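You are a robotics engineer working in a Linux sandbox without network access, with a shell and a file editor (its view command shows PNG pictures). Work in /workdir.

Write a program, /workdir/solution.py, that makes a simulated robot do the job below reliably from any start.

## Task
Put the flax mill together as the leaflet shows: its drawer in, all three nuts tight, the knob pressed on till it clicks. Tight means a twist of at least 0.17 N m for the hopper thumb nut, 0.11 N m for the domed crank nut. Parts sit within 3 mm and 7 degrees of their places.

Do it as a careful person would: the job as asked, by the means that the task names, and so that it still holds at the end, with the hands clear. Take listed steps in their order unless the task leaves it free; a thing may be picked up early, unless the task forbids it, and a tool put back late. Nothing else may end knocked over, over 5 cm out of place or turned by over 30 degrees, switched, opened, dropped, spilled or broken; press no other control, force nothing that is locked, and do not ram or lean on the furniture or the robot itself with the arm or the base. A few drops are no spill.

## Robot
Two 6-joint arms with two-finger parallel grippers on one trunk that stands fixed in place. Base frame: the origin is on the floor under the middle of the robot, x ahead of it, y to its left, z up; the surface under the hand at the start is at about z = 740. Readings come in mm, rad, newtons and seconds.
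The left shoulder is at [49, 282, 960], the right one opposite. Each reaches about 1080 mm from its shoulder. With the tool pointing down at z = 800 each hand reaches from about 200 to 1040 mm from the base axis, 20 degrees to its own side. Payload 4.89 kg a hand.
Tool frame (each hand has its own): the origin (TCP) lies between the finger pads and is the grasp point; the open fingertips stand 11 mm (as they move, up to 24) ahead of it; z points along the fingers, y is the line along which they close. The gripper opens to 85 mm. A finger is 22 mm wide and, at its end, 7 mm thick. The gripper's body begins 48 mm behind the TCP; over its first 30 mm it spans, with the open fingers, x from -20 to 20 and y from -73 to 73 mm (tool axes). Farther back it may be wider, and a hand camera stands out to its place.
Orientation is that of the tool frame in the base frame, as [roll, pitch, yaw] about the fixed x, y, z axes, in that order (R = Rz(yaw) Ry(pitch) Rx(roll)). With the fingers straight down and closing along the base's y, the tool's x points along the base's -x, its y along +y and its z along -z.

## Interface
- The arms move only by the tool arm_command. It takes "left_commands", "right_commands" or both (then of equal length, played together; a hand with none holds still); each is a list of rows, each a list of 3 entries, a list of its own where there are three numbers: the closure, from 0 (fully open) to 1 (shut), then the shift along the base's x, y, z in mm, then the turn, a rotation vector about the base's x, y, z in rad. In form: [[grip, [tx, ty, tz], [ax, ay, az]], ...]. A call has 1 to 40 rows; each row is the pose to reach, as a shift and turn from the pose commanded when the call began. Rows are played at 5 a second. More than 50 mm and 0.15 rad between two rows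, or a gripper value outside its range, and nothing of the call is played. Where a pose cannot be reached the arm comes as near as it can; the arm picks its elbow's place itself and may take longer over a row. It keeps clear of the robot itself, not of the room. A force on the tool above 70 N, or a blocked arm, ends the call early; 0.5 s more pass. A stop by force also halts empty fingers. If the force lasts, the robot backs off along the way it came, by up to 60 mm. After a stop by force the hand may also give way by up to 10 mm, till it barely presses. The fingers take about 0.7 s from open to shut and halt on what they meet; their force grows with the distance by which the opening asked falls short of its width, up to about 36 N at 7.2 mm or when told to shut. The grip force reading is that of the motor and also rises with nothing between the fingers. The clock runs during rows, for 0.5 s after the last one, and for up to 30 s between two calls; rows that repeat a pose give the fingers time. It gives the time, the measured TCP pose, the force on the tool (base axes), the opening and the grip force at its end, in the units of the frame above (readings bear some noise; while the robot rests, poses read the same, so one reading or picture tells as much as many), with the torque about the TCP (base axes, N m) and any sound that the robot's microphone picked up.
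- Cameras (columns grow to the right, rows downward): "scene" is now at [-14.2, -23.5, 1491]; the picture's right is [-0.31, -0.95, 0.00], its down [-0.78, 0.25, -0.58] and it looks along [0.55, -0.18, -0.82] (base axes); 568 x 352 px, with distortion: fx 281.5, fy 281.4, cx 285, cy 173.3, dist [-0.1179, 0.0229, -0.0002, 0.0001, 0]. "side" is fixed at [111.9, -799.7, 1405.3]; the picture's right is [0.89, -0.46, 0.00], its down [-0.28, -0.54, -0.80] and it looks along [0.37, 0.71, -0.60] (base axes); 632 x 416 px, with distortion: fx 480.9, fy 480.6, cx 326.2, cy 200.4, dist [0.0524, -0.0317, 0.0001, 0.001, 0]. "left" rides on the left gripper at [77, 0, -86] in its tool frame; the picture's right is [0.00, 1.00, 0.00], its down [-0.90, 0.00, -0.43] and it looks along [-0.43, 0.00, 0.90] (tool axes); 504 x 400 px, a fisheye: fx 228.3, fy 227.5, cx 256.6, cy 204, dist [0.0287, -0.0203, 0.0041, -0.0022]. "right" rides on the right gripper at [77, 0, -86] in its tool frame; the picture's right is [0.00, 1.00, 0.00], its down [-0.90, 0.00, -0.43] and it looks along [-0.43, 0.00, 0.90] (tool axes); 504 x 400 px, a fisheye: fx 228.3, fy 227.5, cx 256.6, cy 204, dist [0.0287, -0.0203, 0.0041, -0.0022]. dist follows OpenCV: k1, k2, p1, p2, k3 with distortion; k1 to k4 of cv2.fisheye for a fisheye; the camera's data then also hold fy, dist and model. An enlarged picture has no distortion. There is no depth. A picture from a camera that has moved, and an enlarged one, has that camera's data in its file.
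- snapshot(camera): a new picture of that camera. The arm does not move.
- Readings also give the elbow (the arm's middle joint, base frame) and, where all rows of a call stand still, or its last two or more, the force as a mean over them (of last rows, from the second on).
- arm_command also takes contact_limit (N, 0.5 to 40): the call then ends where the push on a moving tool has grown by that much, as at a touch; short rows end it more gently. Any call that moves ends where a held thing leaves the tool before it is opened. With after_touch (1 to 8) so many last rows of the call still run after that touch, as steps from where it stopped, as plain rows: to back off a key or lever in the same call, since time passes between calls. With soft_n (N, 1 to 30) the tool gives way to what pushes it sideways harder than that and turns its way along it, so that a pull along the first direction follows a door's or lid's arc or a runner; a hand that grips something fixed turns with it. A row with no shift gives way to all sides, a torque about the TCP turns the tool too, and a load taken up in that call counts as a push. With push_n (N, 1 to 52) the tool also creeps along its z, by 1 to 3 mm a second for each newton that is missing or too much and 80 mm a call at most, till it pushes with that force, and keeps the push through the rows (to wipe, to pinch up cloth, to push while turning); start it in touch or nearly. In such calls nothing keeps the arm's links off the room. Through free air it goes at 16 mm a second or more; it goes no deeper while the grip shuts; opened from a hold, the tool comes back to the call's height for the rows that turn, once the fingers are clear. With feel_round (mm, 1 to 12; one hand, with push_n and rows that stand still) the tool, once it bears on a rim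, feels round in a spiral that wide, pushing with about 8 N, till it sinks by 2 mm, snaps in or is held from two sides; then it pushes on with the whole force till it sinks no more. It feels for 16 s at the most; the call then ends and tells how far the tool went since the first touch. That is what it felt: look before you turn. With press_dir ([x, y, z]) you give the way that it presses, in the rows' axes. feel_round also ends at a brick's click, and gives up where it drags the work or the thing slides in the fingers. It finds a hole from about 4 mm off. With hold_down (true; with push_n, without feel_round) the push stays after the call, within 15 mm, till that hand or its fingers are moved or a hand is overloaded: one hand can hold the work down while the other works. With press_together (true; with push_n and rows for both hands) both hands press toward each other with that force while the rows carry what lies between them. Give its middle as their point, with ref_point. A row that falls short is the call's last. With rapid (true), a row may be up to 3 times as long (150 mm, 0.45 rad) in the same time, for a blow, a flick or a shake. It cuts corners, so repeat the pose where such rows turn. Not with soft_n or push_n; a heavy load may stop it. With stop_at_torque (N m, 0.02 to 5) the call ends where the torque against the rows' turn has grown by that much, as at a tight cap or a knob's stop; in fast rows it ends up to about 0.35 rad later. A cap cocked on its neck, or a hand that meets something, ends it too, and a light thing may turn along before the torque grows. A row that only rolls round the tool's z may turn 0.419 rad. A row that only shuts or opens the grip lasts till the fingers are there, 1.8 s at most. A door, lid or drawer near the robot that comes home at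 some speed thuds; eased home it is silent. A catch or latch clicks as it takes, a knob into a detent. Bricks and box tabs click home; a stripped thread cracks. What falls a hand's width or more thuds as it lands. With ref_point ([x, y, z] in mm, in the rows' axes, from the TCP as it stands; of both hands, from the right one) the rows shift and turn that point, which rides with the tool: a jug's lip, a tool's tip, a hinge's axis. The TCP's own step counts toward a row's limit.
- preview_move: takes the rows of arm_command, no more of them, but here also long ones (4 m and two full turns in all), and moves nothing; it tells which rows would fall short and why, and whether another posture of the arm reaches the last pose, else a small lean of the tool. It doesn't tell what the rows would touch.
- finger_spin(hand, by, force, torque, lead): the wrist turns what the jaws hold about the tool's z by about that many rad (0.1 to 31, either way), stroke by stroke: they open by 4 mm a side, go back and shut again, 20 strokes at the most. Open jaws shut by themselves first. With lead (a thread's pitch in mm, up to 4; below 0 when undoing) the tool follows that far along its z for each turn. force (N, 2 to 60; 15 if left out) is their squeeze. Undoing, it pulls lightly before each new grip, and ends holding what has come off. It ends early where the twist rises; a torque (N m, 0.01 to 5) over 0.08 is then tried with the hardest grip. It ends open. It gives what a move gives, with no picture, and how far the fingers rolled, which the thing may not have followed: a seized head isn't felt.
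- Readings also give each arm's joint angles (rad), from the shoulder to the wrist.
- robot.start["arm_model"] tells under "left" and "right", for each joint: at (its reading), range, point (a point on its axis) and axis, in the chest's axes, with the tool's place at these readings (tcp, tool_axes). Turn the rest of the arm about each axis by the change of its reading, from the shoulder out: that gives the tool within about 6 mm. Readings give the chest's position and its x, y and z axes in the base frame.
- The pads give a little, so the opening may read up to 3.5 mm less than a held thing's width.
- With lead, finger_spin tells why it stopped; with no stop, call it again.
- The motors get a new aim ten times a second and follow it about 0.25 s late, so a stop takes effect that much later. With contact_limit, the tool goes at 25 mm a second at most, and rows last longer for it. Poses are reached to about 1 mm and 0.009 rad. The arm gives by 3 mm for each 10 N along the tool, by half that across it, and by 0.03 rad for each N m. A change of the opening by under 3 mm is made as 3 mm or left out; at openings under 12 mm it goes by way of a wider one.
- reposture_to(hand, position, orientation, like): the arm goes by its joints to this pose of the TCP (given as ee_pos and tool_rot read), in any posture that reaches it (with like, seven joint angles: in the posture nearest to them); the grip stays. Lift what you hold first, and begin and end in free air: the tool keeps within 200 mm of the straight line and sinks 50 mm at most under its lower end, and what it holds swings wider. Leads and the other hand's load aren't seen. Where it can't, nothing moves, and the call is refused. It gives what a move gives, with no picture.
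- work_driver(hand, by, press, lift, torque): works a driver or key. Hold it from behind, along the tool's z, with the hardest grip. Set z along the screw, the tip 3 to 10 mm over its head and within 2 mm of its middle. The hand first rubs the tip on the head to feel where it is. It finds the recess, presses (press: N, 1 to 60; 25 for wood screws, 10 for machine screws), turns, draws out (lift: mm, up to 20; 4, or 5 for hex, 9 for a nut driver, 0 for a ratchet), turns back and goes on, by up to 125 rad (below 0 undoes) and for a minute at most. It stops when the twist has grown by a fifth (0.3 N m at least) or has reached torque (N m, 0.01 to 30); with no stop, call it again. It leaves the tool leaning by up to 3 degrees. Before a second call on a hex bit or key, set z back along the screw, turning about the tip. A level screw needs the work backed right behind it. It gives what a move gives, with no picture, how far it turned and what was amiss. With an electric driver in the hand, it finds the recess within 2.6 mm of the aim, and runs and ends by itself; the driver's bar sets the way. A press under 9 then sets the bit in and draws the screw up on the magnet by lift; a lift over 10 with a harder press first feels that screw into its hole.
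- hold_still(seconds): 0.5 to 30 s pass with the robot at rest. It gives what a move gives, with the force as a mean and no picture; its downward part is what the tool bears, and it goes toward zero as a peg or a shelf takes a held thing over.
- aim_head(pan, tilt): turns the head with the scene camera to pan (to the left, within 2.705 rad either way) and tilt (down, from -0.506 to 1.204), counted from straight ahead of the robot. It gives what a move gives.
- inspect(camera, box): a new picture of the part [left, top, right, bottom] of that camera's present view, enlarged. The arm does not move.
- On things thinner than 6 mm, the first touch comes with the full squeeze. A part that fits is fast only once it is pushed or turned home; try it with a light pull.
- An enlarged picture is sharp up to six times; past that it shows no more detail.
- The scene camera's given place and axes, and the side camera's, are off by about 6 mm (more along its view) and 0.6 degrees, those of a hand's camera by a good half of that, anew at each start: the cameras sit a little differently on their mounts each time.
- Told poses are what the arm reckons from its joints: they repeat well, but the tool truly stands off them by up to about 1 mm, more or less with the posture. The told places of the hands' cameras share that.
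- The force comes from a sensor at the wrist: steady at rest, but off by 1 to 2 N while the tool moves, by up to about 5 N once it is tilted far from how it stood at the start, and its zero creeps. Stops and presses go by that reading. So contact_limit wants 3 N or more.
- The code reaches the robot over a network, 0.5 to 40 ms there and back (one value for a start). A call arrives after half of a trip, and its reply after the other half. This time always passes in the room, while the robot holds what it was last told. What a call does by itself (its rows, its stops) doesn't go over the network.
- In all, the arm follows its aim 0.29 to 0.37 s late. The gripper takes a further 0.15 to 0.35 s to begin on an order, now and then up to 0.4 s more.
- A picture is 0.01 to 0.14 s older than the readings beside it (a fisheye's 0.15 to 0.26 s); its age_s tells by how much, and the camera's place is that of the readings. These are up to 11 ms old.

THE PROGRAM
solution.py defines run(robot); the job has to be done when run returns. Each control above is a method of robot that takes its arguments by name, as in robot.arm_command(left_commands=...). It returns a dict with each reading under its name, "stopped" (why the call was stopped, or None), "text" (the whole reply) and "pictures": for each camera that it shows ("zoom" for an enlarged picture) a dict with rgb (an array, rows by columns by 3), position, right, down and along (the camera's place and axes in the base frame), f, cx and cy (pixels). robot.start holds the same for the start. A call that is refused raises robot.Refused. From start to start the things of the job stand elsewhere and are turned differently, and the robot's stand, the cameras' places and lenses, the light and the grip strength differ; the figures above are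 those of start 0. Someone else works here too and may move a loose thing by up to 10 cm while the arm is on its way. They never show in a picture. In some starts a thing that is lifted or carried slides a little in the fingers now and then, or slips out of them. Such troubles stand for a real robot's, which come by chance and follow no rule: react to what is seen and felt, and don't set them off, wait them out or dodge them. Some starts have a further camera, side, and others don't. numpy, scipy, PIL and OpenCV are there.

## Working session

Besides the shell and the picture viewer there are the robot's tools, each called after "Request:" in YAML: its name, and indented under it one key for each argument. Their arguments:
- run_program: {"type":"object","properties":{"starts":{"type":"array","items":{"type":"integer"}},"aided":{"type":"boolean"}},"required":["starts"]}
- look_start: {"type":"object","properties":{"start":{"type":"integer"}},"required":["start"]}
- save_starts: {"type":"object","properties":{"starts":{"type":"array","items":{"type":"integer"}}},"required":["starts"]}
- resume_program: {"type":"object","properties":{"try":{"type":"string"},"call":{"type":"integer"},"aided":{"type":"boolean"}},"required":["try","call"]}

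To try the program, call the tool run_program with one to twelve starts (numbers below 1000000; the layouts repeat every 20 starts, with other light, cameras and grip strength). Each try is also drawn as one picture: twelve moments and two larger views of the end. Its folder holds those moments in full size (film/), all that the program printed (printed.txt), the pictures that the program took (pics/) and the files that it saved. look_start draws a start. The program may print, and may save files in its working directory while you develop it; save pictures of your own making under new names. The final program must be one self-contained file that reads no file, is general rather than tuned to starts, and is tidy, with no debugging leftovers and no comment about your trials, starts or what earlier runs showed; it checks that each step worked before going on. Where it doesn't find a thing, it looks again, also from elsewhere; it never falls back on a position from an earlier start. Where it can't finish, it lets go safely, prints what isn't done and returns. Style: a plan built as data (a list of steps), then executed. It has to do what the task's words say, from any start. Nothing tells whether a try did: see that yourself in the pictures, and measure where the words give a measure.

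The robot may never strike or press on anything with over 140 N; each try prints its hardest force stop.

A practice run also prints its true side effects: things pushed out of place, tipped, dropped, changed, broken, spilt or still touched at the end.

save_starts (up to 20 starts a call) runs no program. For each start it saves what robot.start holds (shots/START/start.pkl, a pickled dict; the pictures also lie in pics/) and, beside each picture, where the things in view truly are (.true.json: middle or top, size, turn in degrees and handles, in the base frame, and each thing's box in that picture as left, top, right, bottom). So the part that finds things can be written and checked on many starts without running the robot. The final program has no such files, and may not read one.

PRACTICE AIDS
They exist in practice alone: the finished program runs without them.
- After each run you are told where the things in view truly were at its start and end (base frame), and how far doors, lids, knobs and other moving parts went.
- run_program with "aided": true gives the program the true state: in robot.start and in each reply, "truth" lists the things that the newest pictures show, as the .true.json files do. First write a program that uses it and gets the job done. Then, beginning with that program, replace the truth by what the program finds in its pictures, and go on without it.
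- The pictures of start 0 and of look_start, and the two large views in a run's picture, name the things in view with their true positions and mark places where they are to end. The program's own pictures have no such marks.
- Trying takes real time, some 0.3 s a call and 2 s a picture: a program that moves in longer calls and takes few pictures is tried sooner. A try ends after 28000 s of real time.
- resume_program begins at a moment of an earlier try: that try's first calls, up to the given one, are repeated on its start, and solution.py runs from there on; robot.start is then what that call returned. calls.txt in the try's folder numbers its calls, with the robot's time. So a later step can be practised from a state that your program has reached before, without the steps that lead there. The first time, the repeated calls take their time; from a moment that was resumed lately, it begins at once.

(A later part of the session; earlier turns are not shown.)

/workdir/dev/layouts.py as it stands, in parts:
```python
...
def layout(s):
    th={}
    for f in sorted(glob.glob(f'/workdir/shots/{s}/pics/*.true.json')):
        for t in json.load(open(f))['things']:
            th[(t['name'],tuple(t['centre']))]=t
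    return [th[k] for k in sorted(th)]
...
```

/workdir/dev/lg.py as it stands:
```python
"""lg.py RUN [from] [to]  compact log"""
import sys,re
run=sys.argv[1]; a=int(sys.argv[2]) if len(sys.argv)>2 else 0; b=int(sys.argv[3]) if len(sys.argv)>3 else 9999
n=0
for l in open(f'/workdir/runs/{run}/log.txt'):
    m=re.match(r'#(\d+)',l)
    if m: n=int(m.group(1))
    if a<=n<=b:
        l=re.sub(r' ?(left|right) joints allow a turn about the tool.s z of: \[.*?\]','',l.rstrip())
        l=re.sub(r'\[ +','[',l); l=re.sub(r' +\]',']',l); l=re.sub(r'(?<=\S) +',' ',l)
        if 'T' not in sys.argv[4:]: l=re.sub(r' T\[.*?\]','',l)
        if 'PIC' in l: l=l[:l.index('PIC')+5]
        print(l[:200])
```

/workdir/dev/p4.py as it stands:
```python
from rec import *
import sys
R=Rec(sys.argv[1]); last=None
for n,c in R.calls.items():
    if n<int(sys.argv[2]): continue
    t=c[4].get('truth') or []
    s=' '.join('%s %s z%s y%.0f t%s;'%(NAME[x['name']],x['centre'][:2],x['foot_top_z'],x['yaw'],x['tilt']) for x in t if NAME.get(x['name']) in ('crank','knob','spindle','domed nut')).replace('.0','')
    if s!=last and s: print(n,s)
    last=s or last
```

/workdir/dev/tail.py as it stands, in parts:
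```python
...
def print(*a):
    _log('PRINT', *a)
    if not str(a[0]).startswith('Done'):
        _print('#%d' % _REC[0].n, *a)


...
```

View /workdir/runs/022_start3/film.png

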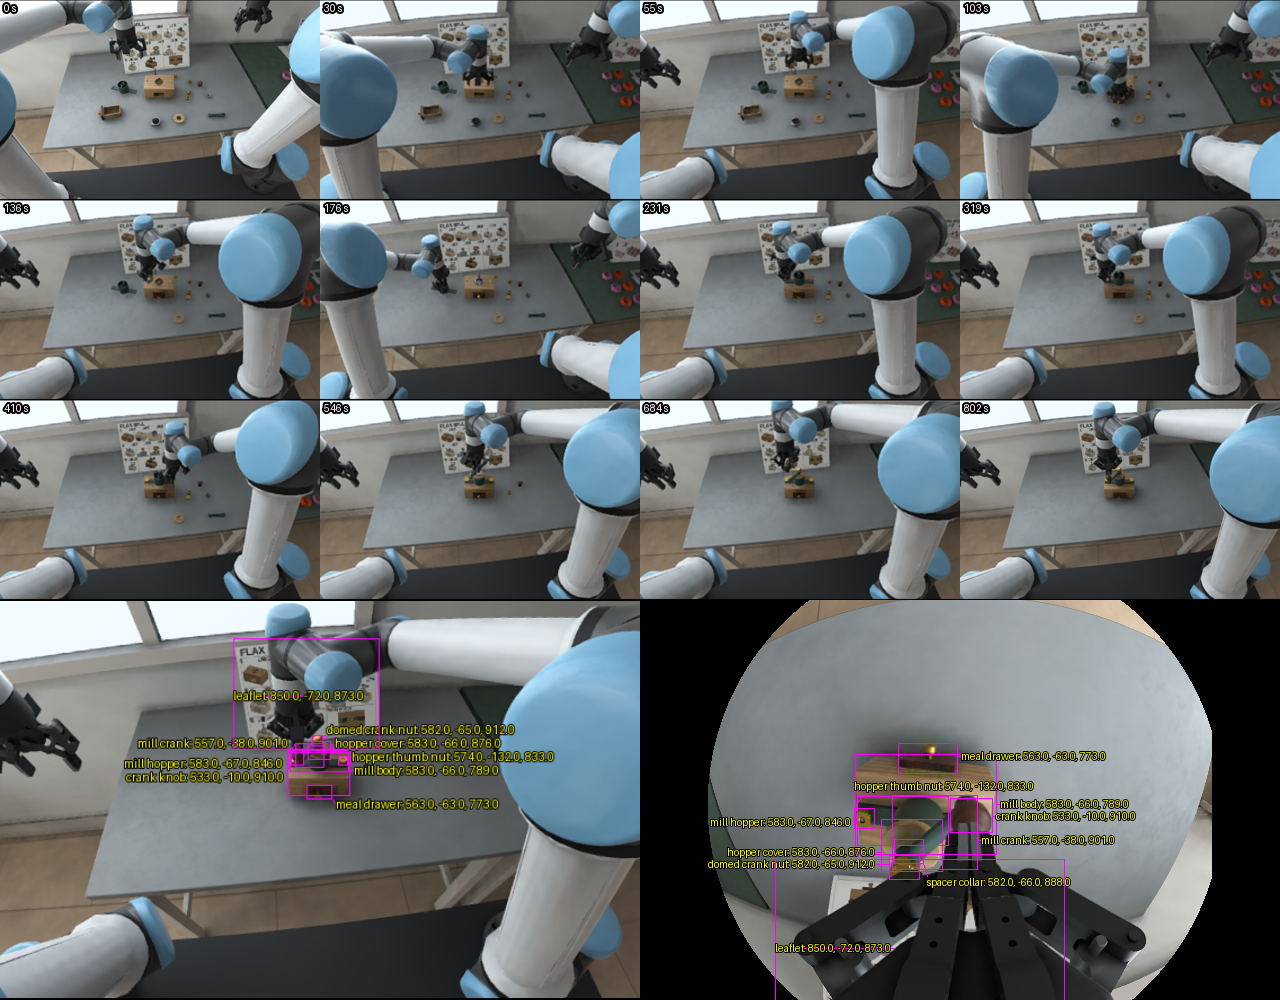

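```bash
cd /workdir && python3 dev/lg.py 022_start3 196 290 T | grep -v PIC | cut -c1-170 | tail -90; cat runs/023_start3/printed.txt
```

```text
#220 t522 lower R7 [583.5 -65.9 946.9] y8 o26.9 F[-0.3 -0.4 -1.] T[0.08 -0.08 0.]
   = sight_load slid [0. 48.3] collar [583.2 -65.6 921.] y7.7 t0.0 ERR [0.2 0.4 0.] y0.0 tt0 HOLD [0.4 -0. 20.9]
#222 t525 lower R4 [582.9 -66.1 908.] y8 o26.9 F[-0.4 0.1 0.4] T[0. -0.12 0.] contact=5 STOP 4 (right): TOUCH
#223 t526 release>open R1 [582.9 -66.1 907.9] y8 o36.8 F[-0.2 0.2 -0.4] T[-0.03 -0.07 0.]
PRINT Done: put the spacer collar on.
STEP 13 put the crank on
#225 t531 pick>travel R18 [379. -377.3 949.4] y-95 o27.6 F[0.5 0. -0.6] T[0.02 0.03 -0.01]
      match crank 0.49 moved [0.7 -0.3 0.]
   = sight True crank [378.5 -383.8 740.] y84.6 t0.0 ERR [0.6 -0.6 0.] y-0.4 tt0
#228 t534 pick>travel R9 [380.8 -358.3 797.2] y-95 o27.6 F[0.4 -0.1 -0.3] T[0.02 0.01 0.01]
      match crank 0.50 moved [-0.2 -0.3 0.]
   = sight True crank [378.2 -384. 740.] y84.5 t0.0 ERR [0.2 -0.9 0.] y-0.5 tt0
#230 t536 pick>grab R4 [380.7 -358.4 766.4] y-95 o27.6 F[0.3 0.1 0.3] T[-0.01 -0.02 0.] contact=5
#231 t538 pick>grab>open R1 [380.7 -358.4 766.4] y-96 o13.6 F[-0.3 -0.2 -0.2] T[0.05 -0.07 -0.01]
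      match crank 0.50 moved [0.8 -0.4 0.]
   = pick True score 0.50 crank [378.9 -384.2 740.] y84.4 t0.0 ERR [0.6 -1.1 -0.] y0.4 tt0 HOLD [10.4 0.2 13.4]
#233 t542 inspect_host>travel R17 [621. -41.2 952.7] y-47 o13.6 F[0. -0.4 -1.3] T[0.06 -0.05 -0.01]
      match mill 0.33 moved [0.6 0. 0.]
   = sight_mill body [583.8 -65.9 740.] y-97.5 t0.0 ERR [0.8 0.1 -0.] y-0.5 tt0
      match spindle 0.37 moved [-0.6 -0.4 0.]
   = inspect_host spindle [583.1 -66.1 808.] y50.6 t0.1 ERR [1.1 -0.1 -0.] y4.6 tt0
#236 t546 lower R7 [562.7 -50.3 947.1] y-40 o13.6 F[0.1 0.1 -1.6] T[-0.02 -0.03 0.]
   = sight_load slid [0.2 48.8] crank [583.5 -66.2 921.] y140.4 t0.2 ERR [1.4 -0.5 0.] y0.4 tt0 HOLD [10.5 0.7 14.2]
#238 t549 lower R4 [562.4 -50.1 918.7] y-40 o13.6 F[0.1 -0.1 0.6] T[-0.03 -0.08 0.] contact=5 STOP 4 (right): TOUCH
#239 t550 release>open R1 [562.4 -50.1 918.7] y-40 o23.4 F[0.3 -0.4 -0.1] T[0.06 -0.01 0.]
PRINT Done: put the crank on.
STEP 14 start the domed nut
#241 t553 pick>travel R10 [565.3 -232.1 956.8] y0 o37.4 F[-0.3 -0.1 -0.6] T[0.02 -0.08 0.]
      match domed nut 0.42 moved [0. -0.7 0.]
      match domed nut 0.42 moved [0. 0. 0.]
   = sight True domed nut [545.5 -232.8 740.] y-0.0 t0.0 ERR [0.5 0.2 -0.] y0.0 tt0
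#244 t555 pick>travel R9 [545. -232.5 788.9] y0 o37.4 F[0.5 -0.3 -0.3] T[0.06 0.02 0.01]
      match domed nut 0.43 moved [0.7 0. 0.]
      match domed nut 0.43 moved [0. 0. 0.]
   = sight True domed nut [546.3 -232.9 740.] y-0.0 t0.0 ERR [1.3 0.1 -0.] y0.0 tt0
#246 t558 pick>grab R4 [546.1 -232.8 767.4] y0 o37.4 F[0. -0.5 -0.7] T[0.08 -0.04 0.] contact=5
#247 t559 pick>grab>open R1 [546. -232.8 767.6] y0 o23.4 F[0. -0.3 0.2] T[0.05 0. 0.01]
      match domed nut 0.47 moved [0. 1. 0.]
   = pick True score 0.49 domed nut [546.3 -232. 740.] y0.1 t0.0 ERR [1.3 -0. 0.] y0.0 tt0 HOLD [1. 0.8 18.6]
#249 t566 inspect_host>travel R30 [583.3 -65.1 959.4] y173 o23.4 F[-0.1 -0.4 -0.8] T[0.06 -0.06 0.]
      match mill 0.34 moved [-1.2 0.1 0.]
   = sight_mill body [582.9 -65.9 740.] y-97.1 t0.0 ERR [-0.1 0.1 -0.] y-0.1 tt0
      match spindle 0.23 moved [-1.9 0.6 0.]
   = inspect_host spindle [580.2 -65.4 808.] y80.4 t0.0 ERR [-2.8 0.6 -0.] y31.4 tt1
#252 t570 lower R6 [580.9 -64.8 948.9] y173 o23.4 F[-0.1 -0.4 -0.9] T[0.07 -0.06 0.01]
   = sight_load slid [0.1 36.5] domed nut [581.7 -64.4 921.5] y173.0 t0.0 ERR [-0.3 0.6 -0.5] y0.0 tt0 HOLD [1.1 -0. 18.9]
#254 t572 lower R4 [580.7 -65.8 935.6] y173 o23.4 F[0.5 -0.2 0.] T[0.03 -0.14 0.] contact=5 STOP 4 (right): TOUCH
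PRINT Done: start the domed nut.
STEP 15 tighten the domed nut
#255 t576 tighten>travel L13 [486.6 12.6 958.1] y-39 o35.7 F[3. 3.5 1.8] T[-0.31 0.47 -0.37]
#256 t579 tighten L2 [520. -15.3 904.3] y-39 o35.7 F[2.6 3.4 1.3] T[-0.35 0.39 -0.34] contact=6
#257 t583 tighten>catch_thread R14 [581.2 -64.8 935.7] y58 o23.4 F[5.6 -1.2 -1.4] T[-0.02 -0.35 0.03] stop_at=0.12
#258 t585 tighten>catch_thread>open R1 [581.7 -65. 935.6] y58 o31.1 F[0. -0.1 -0.5] T[0.02 -0.04 0.01]
#259 t586 tighten>catch_thread R1 [580.2 -65.4 935.6] y58 o31.1 F[0. 0.2 -0.8] T[-0.02 -0.04 -0.01]
#260 t597 tighten>spin R38 [582.3 -66.2 935.] y-7 o23.4 F[4.8 -1.7 0.4] T[-0.1 -0.11 0.02] stop_at=0.11
#261 t604 tighten>spin R21 [581.8 -66.1 934.2] y-8 o24.1 F[3.4 -0.3 -0.4] T[-0.07 -0.09 0.03] stop_at=0.11
#262 t610 tighten>spin R21 [581.8 -66.4 933.7] y-7 o23.1 F[3.3 -1.4 -1.] T[-0.12 -0.12 0.02] stop_at=0.11
#263 t616 tighten>spin R21 [582. -66.1 933.1] y-7 o23.4 F[3.4 -1.1 0.] T[-0.09 -0.09 0.02] stop_at=0.11
#264 t622 tighten>spin R21 [582.3 -66. 932.2] y-8 o24.1 F[1.5 -1.7 -0.5] T[-0.15 -0.06 0.04] stop_at=0.11
#265 t628 tighten>spin R21 [582.4 -66.3 931.7] y-7 o23.4 F[-0.2 0. -0.6] T[-0.1 -0.03 0.02] stop_at=0.11
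#266 t635 tighten>spin R21 [581.9 -66.1 931.3] y-7 o23.4 F[-0.7 0. -0.7] T[-0.06 -0.1 0.01] stop_at=0.11
#267 t641 tighten>spin R21 [581.9 -65.9 930.9] y-7 o24.1 F[0.7 -1.2 -0.7] T[-0.12 0.04 0.03] stop_at=0.11
#268 t647 tighten>spin R21 [582.1 -66.3 930.4] y-7 o23.4 F[0.3 -0.4 -0.4] T[-0.04 -0.04 0.02] stop_at=0.11
#269 t653 tighten>spin R21 [582. -66.2 930.1] y21 o23.4 F[1.2 0.1 -0.6] T[-0.01 -0.01 0.01] stop_at=0.11 STOP 21 (right): the torque grew by the amount asked; the command
#270 t657 tighten>pull_tight R10 [581.8 -66.1 930.2] y180 o24.1 F[0.2 0. -0.6] T[0.02 -0.04 0.01]
#271 t658 tighten>pull_tight R2 [581.7 -66.2 930.2] y174 o24.1 F[-0.2 -0.2 -0.6] T[-0.05 -0.03 0.05]
#272 t659 tighten>pull_tight R2 [581.7 -66.2 930.2] y172 o24.1 F[-0.2 -0.3 -0.6] T[-0.03 -0.02 0.13]
#273 t660 tighten>pull_tight R2 [581.7 -66.2 930.2] y169 o24.1 F[0. -0.3 -0.6] T[-0.03 -0.03 0.19]
#274 t662 tighten>pull_tight R2 [581.8 -66.4 930.2] y166 o24.1 F[0.1 -0.7 -0.4] T[-0.04 -0.04 0.25]
#275 t662 tighten>pull_tight R2 [581.7 -66.4 930.2] y163 o24.1 F[-0.4 -0.8 -0.3] T[0. -0.07 0.2]
#276 t664 tighten>open R1 [581.7 -66.4 930.2] y163 o32.9 F[-0.4 0.1 -0.4] T[-0.01 -0.09 0.01]
#277 t665 tighten L2 [486.4 13. 958.4] y-39 o35.7 F[3.2 3.3 2.1] T[-0.26 0.52 -0.39]
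#278 t667 tighten>park>travel L10 [399.1 430.1 1089.9] y-0 o35.7 F[0.5 0.3 0.2] T[-0.03 0.07 0.02]
PRINT Done: tighten the domed nut.
STEP 16 set the knob on its pin
#280 t673 pick>travel R25 [615.5 -309.6 958.7] y0 o41.6 F[0.2 0.2 -0.4] T[-0.03 0.01 0.]
      match knob 0.60 moved [0.5 -0.4 0.]
   = sight True knob [596.3 -310. 740.] y-0.0 t0.0 ERR [0.3 1. -0.] y0.0 tt0
#283 t676 pick>travel R9 [596.5 -310.3 802.7] y-0 o41.6 F[0. 0.1 -0.3] T[-0.03 -0.04 0.02]
      match knob 0.55 moved [0. 0. 0.]
   = sight True knob [596.2 -309.9 740.] y-0.0 t0.0 ERR [0.2 1.1 0.] y0.0 tt0
#285 t678 pick>grab R4 [596. -310.1 778.1] y-0 o41.6 F[0. 0.3 0.1] T[-0.04 -0.04 0.02] contact=5
#286 t680 pick>grab>open R1 [595.9 -310.1 778.1] y-0 o27.6 F[-0.1 -0.2 0.] T[0.02 -0.05 0.01]
      match knob 0.46 moved [-0.5 0.8 0.]
   = pick True score 0.49 knob [595.7 -309.2 740.] y-0.4 t0.0 ERR [-0.3 0.8 0.] y0.0 tt0 HOLD [-0.2 0.1 22.1]
#288 t684 inspect_host>travel R16 [559. -7.3 971.4] y23 o27.6 F[0.7 -0.6 -0.4] T[0.09 0.05 0.]
      match mill 0.29 moved [0.6 0. 0.]
   = sight_mill body [583.5 -65.9 740.] y-97.3 t0.0 ERR [1.5 0.1 -0.] y-0.3 tt0
      match crank 0.27 moved [-0. 1.1 0.]
   = inspect_host crank [582.6 -64.9 892.5] y134.8 t0.5 ERR [2.1 -0.5 4.5] y0.8 tt3
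start body [582, -66] z[740, 839] y-97 t0; spindle [582, -66] z[809, 914] y44 t1; crank [557, -38] z[883, 920] y134 t7; knob [531, -11] z[891, 928] y-169 t7; [0.2, 0.0, -0.6]
grip body [582, -66] z[740, 839] y-97 t0; spindle [582, -66] z[809, 914] y44 t1; crank [557, -38] z[883, 920] y134 t7; knob [531, -11] z[891, 928] y-169 t7; [0.2, 0.3, 0.0]
lift0 body [582, -66] z[740, 839] y-97 t0; spindle [583, -66] z[809, 913] y43 t1; crank [557, -38] z[885, 919] y133 t6; knob [532, -11] z[893, 929] y-169 t6; [-0.4, -0.6, -0.7]
lift1 body [582, -66] z[740, 839] y-97 t0; spindle [582, -66] z[808, 913] y44 t1; crank [557, -38] z[887, 919] y133 t4; knob [532, -12] z[896, 931] y-169 t4; [-0.1, -0.4, -1.4]
lift2 body [582, -66] z[740, 839] y-97 t0; spindle [583, -66] z[808, 912] y43 t0; crank [557, -39] z[889, 918] y133 t3; knob [533, -12] z[898, 932] y-169 t2; [0.2, -0.3, -0.7]
lift3 body [582, -66] z[740, 839] y-97 t0; spindle [583, -66] z[808, 912] y43 t1; crank [558, -38] z[892, 918] y133 t1; knob [533, -12] z[901, 934] y-169 t1; [-0.8, 0.5, -0.2]
lift4 body [582, -66] z[740, 839] y-97 t0; spindle [582, -66] z[808, 912] y43 t1; crank [557, -39] z[892, 919] y134 t1; knob [533, -13] z[902, 936] y-169 t1; [0.6, -0.6, -1.8]
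lift5 body [582, -66] z[740, 839] y-97 t0; spindle [582, -66] z[808, 912] y43 t1; crank [558, -39] z[892, 921] y133 t2; knob [533, -13] z[904, 938] y-169 t2; [0.2, -0.9, -1.0]
lift6 body [582, -66] z[740, 839] y-97 t0; spindle [582, -66] z[808, 912] y43 t0; crank [558, -39] z[892, 923] y133 t4; knob [535, -14] z[905, 940] y-169 t4; [-0.3, -1.0, -0.8]
lift7 body [582, -66] z[740, 839] y-97 t0; spindle [582, -66] z[809, 913] y43 t0; crank [558, -40] z[892, 925] y133 t5; knob [535, -15] z[907, 943] y-169 t5; [1.0, -0.9, -0.1]
lift8 body [582, -66] z[740, 839] y-97 t0; spindle [582, -66] z[809, 913] y43 t0; crank [558, -40] z[892, 927] y133 t6; knob [535, -15] z[908, 945] y-169 t6; [-0.6, -0.2, 0.5]
open body [582, -66] z[740, 839] y-97 t0; spindle [582, -66] z[808, 913] y44 t1; crank [557, -38] z[886, 919] y134 t5; knob [532, -12] z[894, 930] y-169 t5; [-0.1, 0.0, -0.7]
later body [582, -66] z[740, 839] y-97 t0; spindle [582, -66] z[808, 913] y44 t1; crank [557, -38] z[886, 919] y134 t5; knob [532, -12] z[894, 930] y-169 t5; [0.2, -0.1, -0.8]
last step 17 calls 311 clock 746.7 MB 99
```

```bash
cd /workdir && python3 dev/lg.py 022_start3 288 312 | grep -v PIC | cut -c1-170 | head -40; python3 dev/p4.py 022_start3 286 | head -30; cat dev/layouts.py | head -30
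```

```text
#288 t684 inspect_host>travel R16 [559. -7.3 971.4] y23 o27.6 F[0.7 -0.6 -0.4]
      match mill 0.29 moved [0.6 0. 0.]
   = sight_mill body [583.5 -65.9 740.] y-97.3 t0.0 ERR [1.5 0.1 -0.] y-0.3 tt0
      match crank 0.27 moved [-0. 1.1 0.]
   = inspect_host crank [582.6 -64.9 892.5] y134.8 t0.5 ERR [2.1 -0.5 4.5] y0.8 tt3
#291 t688 lower R6 [532.2 -15. 964.4] y23 o27.6 F[0.4 0.2 -0.5]
   = sight_load slid [0. 41.5] knob [532.3 -14.2 926.9] y22.6 t0.3 ERR [-0.7 0.8 -0.1] y0.0 tt0 HOLD [-0.7 -0.3 21.4]
#293 t690 lower R4 [531.1 -13.9 945.1] y23 o27.6 F[-0.7 0.8 0.7] contact=5 STOP 4 (right): TOUCH
#294 t695 lower R3 [530.2 -11.9 932.9] y23 o27.6 F[0.3 -0.1 0.3] push_n=6 feel_ro=3 the right tool went since the first touch: [-1.3, 1.6, -11.8] | STOP 3 (right): it san
#295 t696 lower R1 [530.2 -11.8 937.] y23 o27.6 F[-0.2 0. -1.1] contact=5
#296 t697 release>open R1 [530.2 -11.8 937.1] y23 o38.1 F[0.3 0. -0.8]
PRINT Done: set the knob on its pin.
STEP 17 press the knob till it clicks
#297 t698 press_on R1 [531.8 -14. 973.1] y23 o38.1 F[-0.4 0.4 -0.4]
#298 t700 press_on>open R1 [531.7 -13.9 973.2] y23 o0.0 F[0.1 0.2 -0.6]
#299 t701 press_on R1 [531.8 -13.4 951.1] y23 o0.0 F[0.2 0. 0.9] contact=3 STOP 1 (right): TOUCH
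#300 t702 press_on>rise R1 [531.9 -13.6 950.5] y23 o0.0 F[-0.3 0.9 2.8] contact=30
#301 t703 press_on>rise R1 [532. -13.4 950.2] y23 o0.0 F[-0.2 0.9 3.8] contact=30
#302 t704 press_on>rise R1 [531.6 -13.7 949.2] y23 o0.0 F[-0.7 1.5 6.2] contact=30
#303 t705 press_on>rise R1 [531.7 -13.2 948.5] y23 o0.0 F[-0.6 1. 7.1] contact=30
#304 t706 press_on>rise R1 [531.8 -13.3 947.8] y23 o0.0 F[-0.8 1.9 8.8] contact=30
#305 t707 press_on>rise R1 [531.6 -12.8 946.8] y23 o0.0 F[-1.5 1.2 11.1] contact=30
#306 t708 press_on>rise R1 [531.5 -12.8 946.5] y23 o0.0 F[-2. 1.9 12.4] contact=30
#307 t708 press_on>rise R1 [531.6 -12.3 945.7] y23 o0.0 F[-4.3 3.9 14.4] contact=30 heard: snap
#308 t710 press_on R1 [531.9 -14. 969.8] y23 o0.0 F[0. -0.1 -0.5]
PRINT Trying to press the knob till it clicks: the right hand did not get there: out of reach.
#309 t710 recover L1 [399.3 430.2 1090.1] y-0 o35.7 F[0.8 -0.3 0.2]
#310 t711 recover R1 [531.9 -14.2 974.5] y23 o0.0 F[0.2 -0.3 -0.8]
#311 t715 recover>look_round>overlook R13 [519.8 -240. 1189.6] y0 o85.0 F[-0.2 0.2 -0.7]
#312 t718 recover>look_round>overlook L11 [520.1 240. 1189.7] y-0 o84.7 F[0.6 0.7 0.8]
286 spindle [582, -66] z[808, 912] y38 t1; crank [556, -39] z[888, 919] y134 t3; domed nut [582, -66] z[902, 920] y163 t1; knob [596, -310] z[740, 773] y165 t0;
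288 spindle [582, -66] z[808, 912] y38 t1; crank [556, -39] z[888, 919] y134 t3; domed nut [582, -66] z[902, 920] y163 t1; knob [559, -7] z[933, 966] y-172 t0;
291 spindle [582, -66] z[808, 912] y38 t1; crank [556, -39] z[888, 919] y134 t3; domed nut [582, -66] z[902, 920] y163 t1; knob [533, -15] z[927, 959] y-172 t0;
293 spindle [582, -66] z[809, 914] y42 t1; crank [556, -39] z[882, 920] y134 t8; domed nut [582, -65] z[903, 922] y167 t1; knob [531, -14] z[907, 940] y-172 t0;
294 spindle [582, -66] z[809, 914] y43 t1; crank [556, -39] z[883, 920] y134 t8; domed nut [582, -65] z[903, 921] y169 t1; knob [531, -12] z[894, 929] y-172 t3;
295 spindle [582, -66] z[808, 913] y44 t1; crank [556, -38] z[886, 919] y134 t5; domed nut [582, -65] z[902, 921] y169 t1; knob [531, -12] z[898, 933] y-172 t3;
296 spindle [582, -66] z[808, 913] y44 t1; crank [556, -38] z[885, 919] y134 t5; domed nut [582, -65] z[902, 921] y169 t1; knob [531, -12] z[895, 931] y-169 t5;
299 spindle [582, -66] z[809, 914] y44 t1; crank [556, -38] z[882, 920] y134 t8; domed nut [582, -65] z[903, 922] y169 t1; knob [531, -12] z[892, 928] y-169 t6;
300 spindle [582, -66] z[809, 914] y44 t1; crank [556, -38] z[882, 920] y134 t9; domed nut [582, -65] z[903, 922] y169 t1; knob [531, -12] z[892, 928] y-169 t5;
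301 spindle [582, -66] z[809, 914] y44 t1; crank [556, -38] z[881, 920] y134 t9; domed nut [582, -65] z[903, 922] y169 t1; knob [531, -12] z[892, 927] y-169 t5;
302 spindle [582, -66] z[809, 914] y44 t1; crank [556, -38] z[880, 920] y134 t10; domed nut [582, -65] z[904, 922] y169 t1; knob [531, -12] z[891, 927] y-169 t5;
303 spindle [582, -66] z[810, 914] y44 t1; crank [556, -38] z[880, 921] y134 t10; domed nut [582, -65] z[904, 922] y169 t1; knob [531, -11] z[890, 926] y-169 t6;
304 spindle [582, -66] z[810, 914] y44 t1; crank [556, -38] z[879, 921] y134 t11; domed nut [582, -65] z[904, 922] y169 t1; knob [531, -12] z[889, 925] y-169 t6;
305 spindle [582, -66] z[810, 914] y44 t1; crank [556, -38] z[878, 921] y133 t11; domed nut [582, -65] z[904, 922] y169 t1; knob [531, -11] z[888, 925] y-169 t7;
306 spindle [582, -66] z[810, 914] y44 t1; crank [556, -38] z[878, 921] y133 t11; domed nut [582, -65] z[904, 922] y169 t1; knob [531, -11] z[887, 924] y-169 t7;
307 spindle [582, -66] z[810, 915] y43 t1; crank [556, -38] z[877, 921] y133 t12; domed nut [582, -65] z[904, 922] y168 t1; knob [531, -11] z[886, 924] y-169 t9;
308 spindle [582, -66] z[809, 914] y44 t1; crank [557, -38] z[883, 920] y134 t7; domed nut [582, -65] z[903, 921] y169 t1; knob [531, -11] z[891, 928] y-169 t7;
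334 spindle [582, -66] z[809, 914] y43 t1; crank [556, -38] z[882, 920] y134 t8; domed nut [582, -65] z[903, 921] y169 t1; knob [531, -11] z[890, 928] y-169 t8;
335 spindle [582, -66] z[809, 914] y43 t1; crank [556, -38] z[882, 920] y133 t9; domed nut [582, -65] z[903, 922] y169 t1; knob [531, -11] z[889, 927] y-169 t9;
336 spindle [582, -66] z[809, 914] y43 t1; crank [556, -38] z[881, 920] y133 t9; domed nut [582, -65] z[903, 922] y168 t1; knob [531, -11] z[889, 927] y-169 t9;
337 spindle [582, -66] z[809, 914] y43 t1; crank [556, -38] z[880, 920] y133 t10; domed nut [582, -65] z[903, 922] y168 t1; knob [531, -11] z[888, 926] y-169 t10;
338 spindle [582, -66] z[810, 914] y43 t1; crank [556, -38] z[880, 921] y133 t10; domed nut [582, -65] z[904, 922] y168 t1; knob [531, -11] z[887, 926] y-169 t10;
339 spindle [582, -66] z[810, 914] y43 t1; crank [556, -38] z[879, 921] y133 t11; domed nut [582, -65] z[904, 922] y168 t1; knob [531, -10] z[886, 925] y-170 t11;
340 spindle [582, -66] z[810, 914] y43 t1; crank [556, -38] z[878, 921] y133 t11; domed nut [582, -65] z[904, 922] y168 t1; knob [531, -10] z[886, 925] y-169 t11;
341 spindle [582, -66] z[810, 914] y42 t1; crank [557, -37] z[877, 921] y132 t12; domed nut [582, -65] z[904, 922] y168 t1; knob [532, -10] z[885, 924] y-170 t12;
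342 spindle [582, -66] z[810, 915] y42 t1; crank [557, -38] z[877, 921] y132 t12; domed nut [582, -65] z[904, 922] y168 t1; knob [531, -10] z[884, 924] y-170 t12;
343 spindle [582, -66] z[810, 915] y42 t1; crank [557, -37] z[877, 921] y132 t13; domed nut [582, -65] z[904, 922] y167 t1; knob [531, -10] z[883, 924] y-170 t13;
344 spindle [582, -66] z[810, 915] y42 t1; crank [557, -37] z[876, 921] y132 t13; domed nut [581, -65] z[904, 923] y167 t1; knob [531, -10] z[883, 923] y-170 t13;
345 spindle [582, -66] z[810, 915] y42 t1; crank [557, -37] z[876, 921] y132 t13; domed nut [581, -65] z[904, 923] y167 t1; knob [532, -9] z[883, 923] y-170 t13;
346 spindle [582, -66] z[810, 915] y42 t1; crank [557, -37] z[875, 921] y132 t14; domed nut [581, -65] z[904, 923] y167 t1; knob [532, -9] z[882, 923] y-170 t14;
import json,glob,pickle,sys
import numpy as np, cv2
def layout(s):
    th={}
    for f in sorted(glob.glob(f'/workdir/shots/{s}/pics/*.true.json')):
        for t in json.load(open(f))['things']:
            th[(t['name'],tuple(t['centre']))]=t
    return [th[k] for k in sorted(th)]
if __name__=='__main__':
    sizes={}
    im=np.full((4*400,5*400,3),255,np.uint8)
    for s in range(20):
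        L=layout(s); sub=np.full((400,400,3),255,np.uint8)
        f=lambda p:(int(200-p[1]*0.38),int(395-(p[0]-100)*0.42*0.905))
        for t in L:
            sizes.setdefault(t['name'],set()).add((tuple(t['size']),tuple(t['foot_top_z'])))
            a=np.radians(t['yaw']); R=np.array([[np.cos(a),-np.sin(a)],[np.sin(a),np.cos(a)]])
            c=np.array(t['centre'][:2]); h=np.array(t['size'][:2])/2
            P=[c+R@(h*np.array(k)) for k in[(1,1),(1,-1),(-1,-1),(-1,1)]]
            cv2.polylines(sub,[np.array([f(p) for p in P])],True,(0,0,0))
            cv2.putText(sub,t['name'].split()[-1][:4],f(c),0,0.35,(200,0,0))
            if t['name']=='mill body':
                P=[c+R@np.array(k) for k in[(34,-52),(34,-180),(-34,-180),(-34,-52)]]
                cv2.polylines(sub,[np.array([f(p) for p in P])],True,(0,0,255))
        cv2.putText(sub,str(s)+' n=%d'%len(L),(5,20),0,0.6,(0,0,0)); cv2.rectangle(sub,(0,0),(399,399),(128,128,128))
        im[(s//5)*400:(s//5+1)*400,(s%5)*400:(s%5+1)*400]=sub
    cv2.imwrite('/workdir/pics/layouts.png',im)
    for k,v in sizes.items(): print(k,v)
```

```bash
cd /workdir && grep -ho "heard: .*" runs/*/log.txt | cut -c1-60 | sort | uniq -c; grep -h "heard: " runs/02*/log.txt | cut -c1-60 | head -20; python3 - <<'E'
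import sys; sys.path.insert(0,'dev')
from layouts import layout
import numpy as np
for s in range(20):
    L=layout(s)
    b=[t for t in L if t['name']=='mill body'][0]; n=[t for t in L if t['name']=='domed crank nut']; l=[t for t in L if t['name']=='leaflet'][0]
    c=np.array(b['centre'][:2])
    print(s,b['centre'][:2],b['yaw'],'dL %.0f dR %.0f'%(np.linalg.norm(c-[60,420]),np.linalg.norm(c-[60,-420])),'nut',n[0]['centre'][:2] if n else None,'leaflet',l['centre'][:2],l['yaw'])
E
```

```text
      1 heard: snap
      1 heard: thud | STOP 22 (right): the held thing left the tool;
#267 t500 inspect_host>travel R40 [ 640.  -171.6  959.2] y38
#307 t708 press_on>rise R1 [531.6 -12.3 945.7] y23 o0.0 F[-4Traceback (most recent call last):
  File "<stdin>", line 6, in <module>
IndexError: list index out of range
```

```bash
cd /workdir && python3 - <<'E'
import sys; sys.path.insert(0,'dev')
from layouts import layout
import numpy as np
for s in range(20):
    L=layout(s)
    g=lambda n:([t for t in L if t['name']==n] or [None])[0]
    b,n,l=g('mill body'),g('domed crank nut'),g('leaflet')
    if not b: print(s,'no body'); continue
    c=np.array(b['centre'][:2])
    print(s,b['centre'][:2],b['yaw'],'dL %.0f dR %.0f'%(np.linalg.norm(c-[60,420]),np.linalg.norm(c-[60,-420])),'nut',n and n['centre'][:2],'leaflet',l and (l['centre'][:2],l['yaw']))
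E
grep -h -B3 -A3 "heard: thud" runs/020_start9/log.txt | cut -c1-260; grep -h "left the tool" runs/02*/log.txt | cut -c1-260
```

```text
0 [581.0, -113.0] 111.0 dL 745 dR 605 nut [489.0, -350.0] leaflet None
1 [515.0, 80.0] -29.0 dL 568 dR 676 nut [463.0, -85.0] leaflet ([842.0, 40.0], -88.0)
2 [542.0, -43.0] -101.0 dL 668 dR 612 nut [361.0, -38.0] leaflet ([767.0, -179.0], -93.0)
3 [584.0, -66.0] -98.0 dL 715 dR 632 nut [545.0, -233.0] leaflet ([850.0, -72.0], -87.0)
4 [499.0, -182.0] -173.0 dL 745 dR 499 nut [519.0, -28.0] leaflet ([738.0, -28.0], -95.0)
5 [323.0, -27.0] 155.0 dL 519 dR 473 nut [550.0, -72.0] leaflet ([723.0, 121.0], -99.0)
6 [539.0, -86.0] 11.0 dL 697 dR 584 nut [431.0, -305.0] leaflet ([812.0, 5.0], -88.0)
7 [514.0, -50.0] 95.0 dL 653 dR 586 nut [477.0, -176.0] leaflet ([743.0, 64.0], -91.0)
8 [461.0, -45.0] -88.0 dL 614 dR 549 nut [412.0, -278.0] leaflet ([753.0, -45.0], -92.0)
9 [707.0, -12.0] -88.0 dL 778 dR 765 nut [589.0, -296.0] leaflet None
10 [550.0, -42.0] 39.0 dL 673 dR 619 nut [542.0, -232.0] leaflet ([807.0, -120.0], -93.0)
11 [589.0, 89.0] 76.0 dL 624 dR 734 nut [584.0, -231.0] leaflet ([912.0, 68.0], -85.0)
12 [474.0, 55.0] -161.0 dL 552 dR 630 nut [318.0, -45.0] leaflet ([804.0, 34.0], -92.0)
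13 [566.0, 18.0] -169.0 dL 646 dR 669 nut [445.0, -191.0] leaflet ([809.0, 158.0], -96.0)
14 [420.0, 66.0] 9.0 dL 505 dR 605 nut [578.0, -8.0] leaflet ([801.0, 64.0], -89.0)
15 [532.0, -62.0] -33.0 dL 675 dR 592 nut [448.0, -272.0] leaflet ([824.0, -167.0], -92.0)
16 [532.0, -128.0] -74.0 dL 723 dR 555 nut [486.0, -333.0] leaflet ([823.0, -53.0], -86.0)
17 [578.0, -45.0] 93.0 dL 696 dR 639 nut [401.0, -271.0] leaflet ([866.0, 54.0], -91.0)
18 [569.0, -17.0] -45.0 dL 671 dR 649 nut [382.0, -193.0] leaflet ([799.0, -128.0], -96.0)
19 [365.0, 181.0] 172.0 dL 387 dR 674 nut [488.0, -37.0] leaflet ([808.0, 11.0], -89.0)
#266 t495 pick PIC r [214, 205, 298, 289]
      match domed nut 0.38 moved [0. 0. 0.]
   = pick True score 0.41 domed nut [ 588.8 -295.5  740. ] y-74.9 t0.0 ERR [-0.2  0.5  0. ] y0.0 tt0 HOLD [-0.4 -0.1 18.7]
#267 t500 inspect_host>travel R40 [ 640.  -171.6  959.2] y38 o0.0 F[-0.2 -0.4 -1.2] T[ 0.05 -0.05  0.01] heard: thud | STOP 22 (right): the held thing left the tool; the commanded pose is now the measured one
PRINT Trying to start the domed nut: the domed nut has left the fingers.
#268 t502 recover L1 [ 399.8  429.7 1089.9] y-0 o32.5 F[ 0.2  0.1 -0.1] T[0.03 0.01 0.02] 
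#269 t502 recover R1 [ 640.  -171.5  959.3] y38 o0.0 F[-0.2 -0.4 -1. ] T[ 0.05 -0.04  0.01] 
#235 t426 inspect_host>travel L25 [336.1   7.8 953.2] y-77 o0.0 F[ 0.6  0.  -0.5] T[0.01 0.08 0.01] STOP 6 (left): the held thing left the tool; the commanded pose is now the measured one
#267 t500 inspect_host>travel R40 [ 640.  -171.6  959.2] y38 o0.0 F[-0.2 -0.4 -1.2] T[ 0.05 -0.05  0.01] heard: thud | STOP 22 (right): the held thing left the tool; the commanded pose is now the measured one
```

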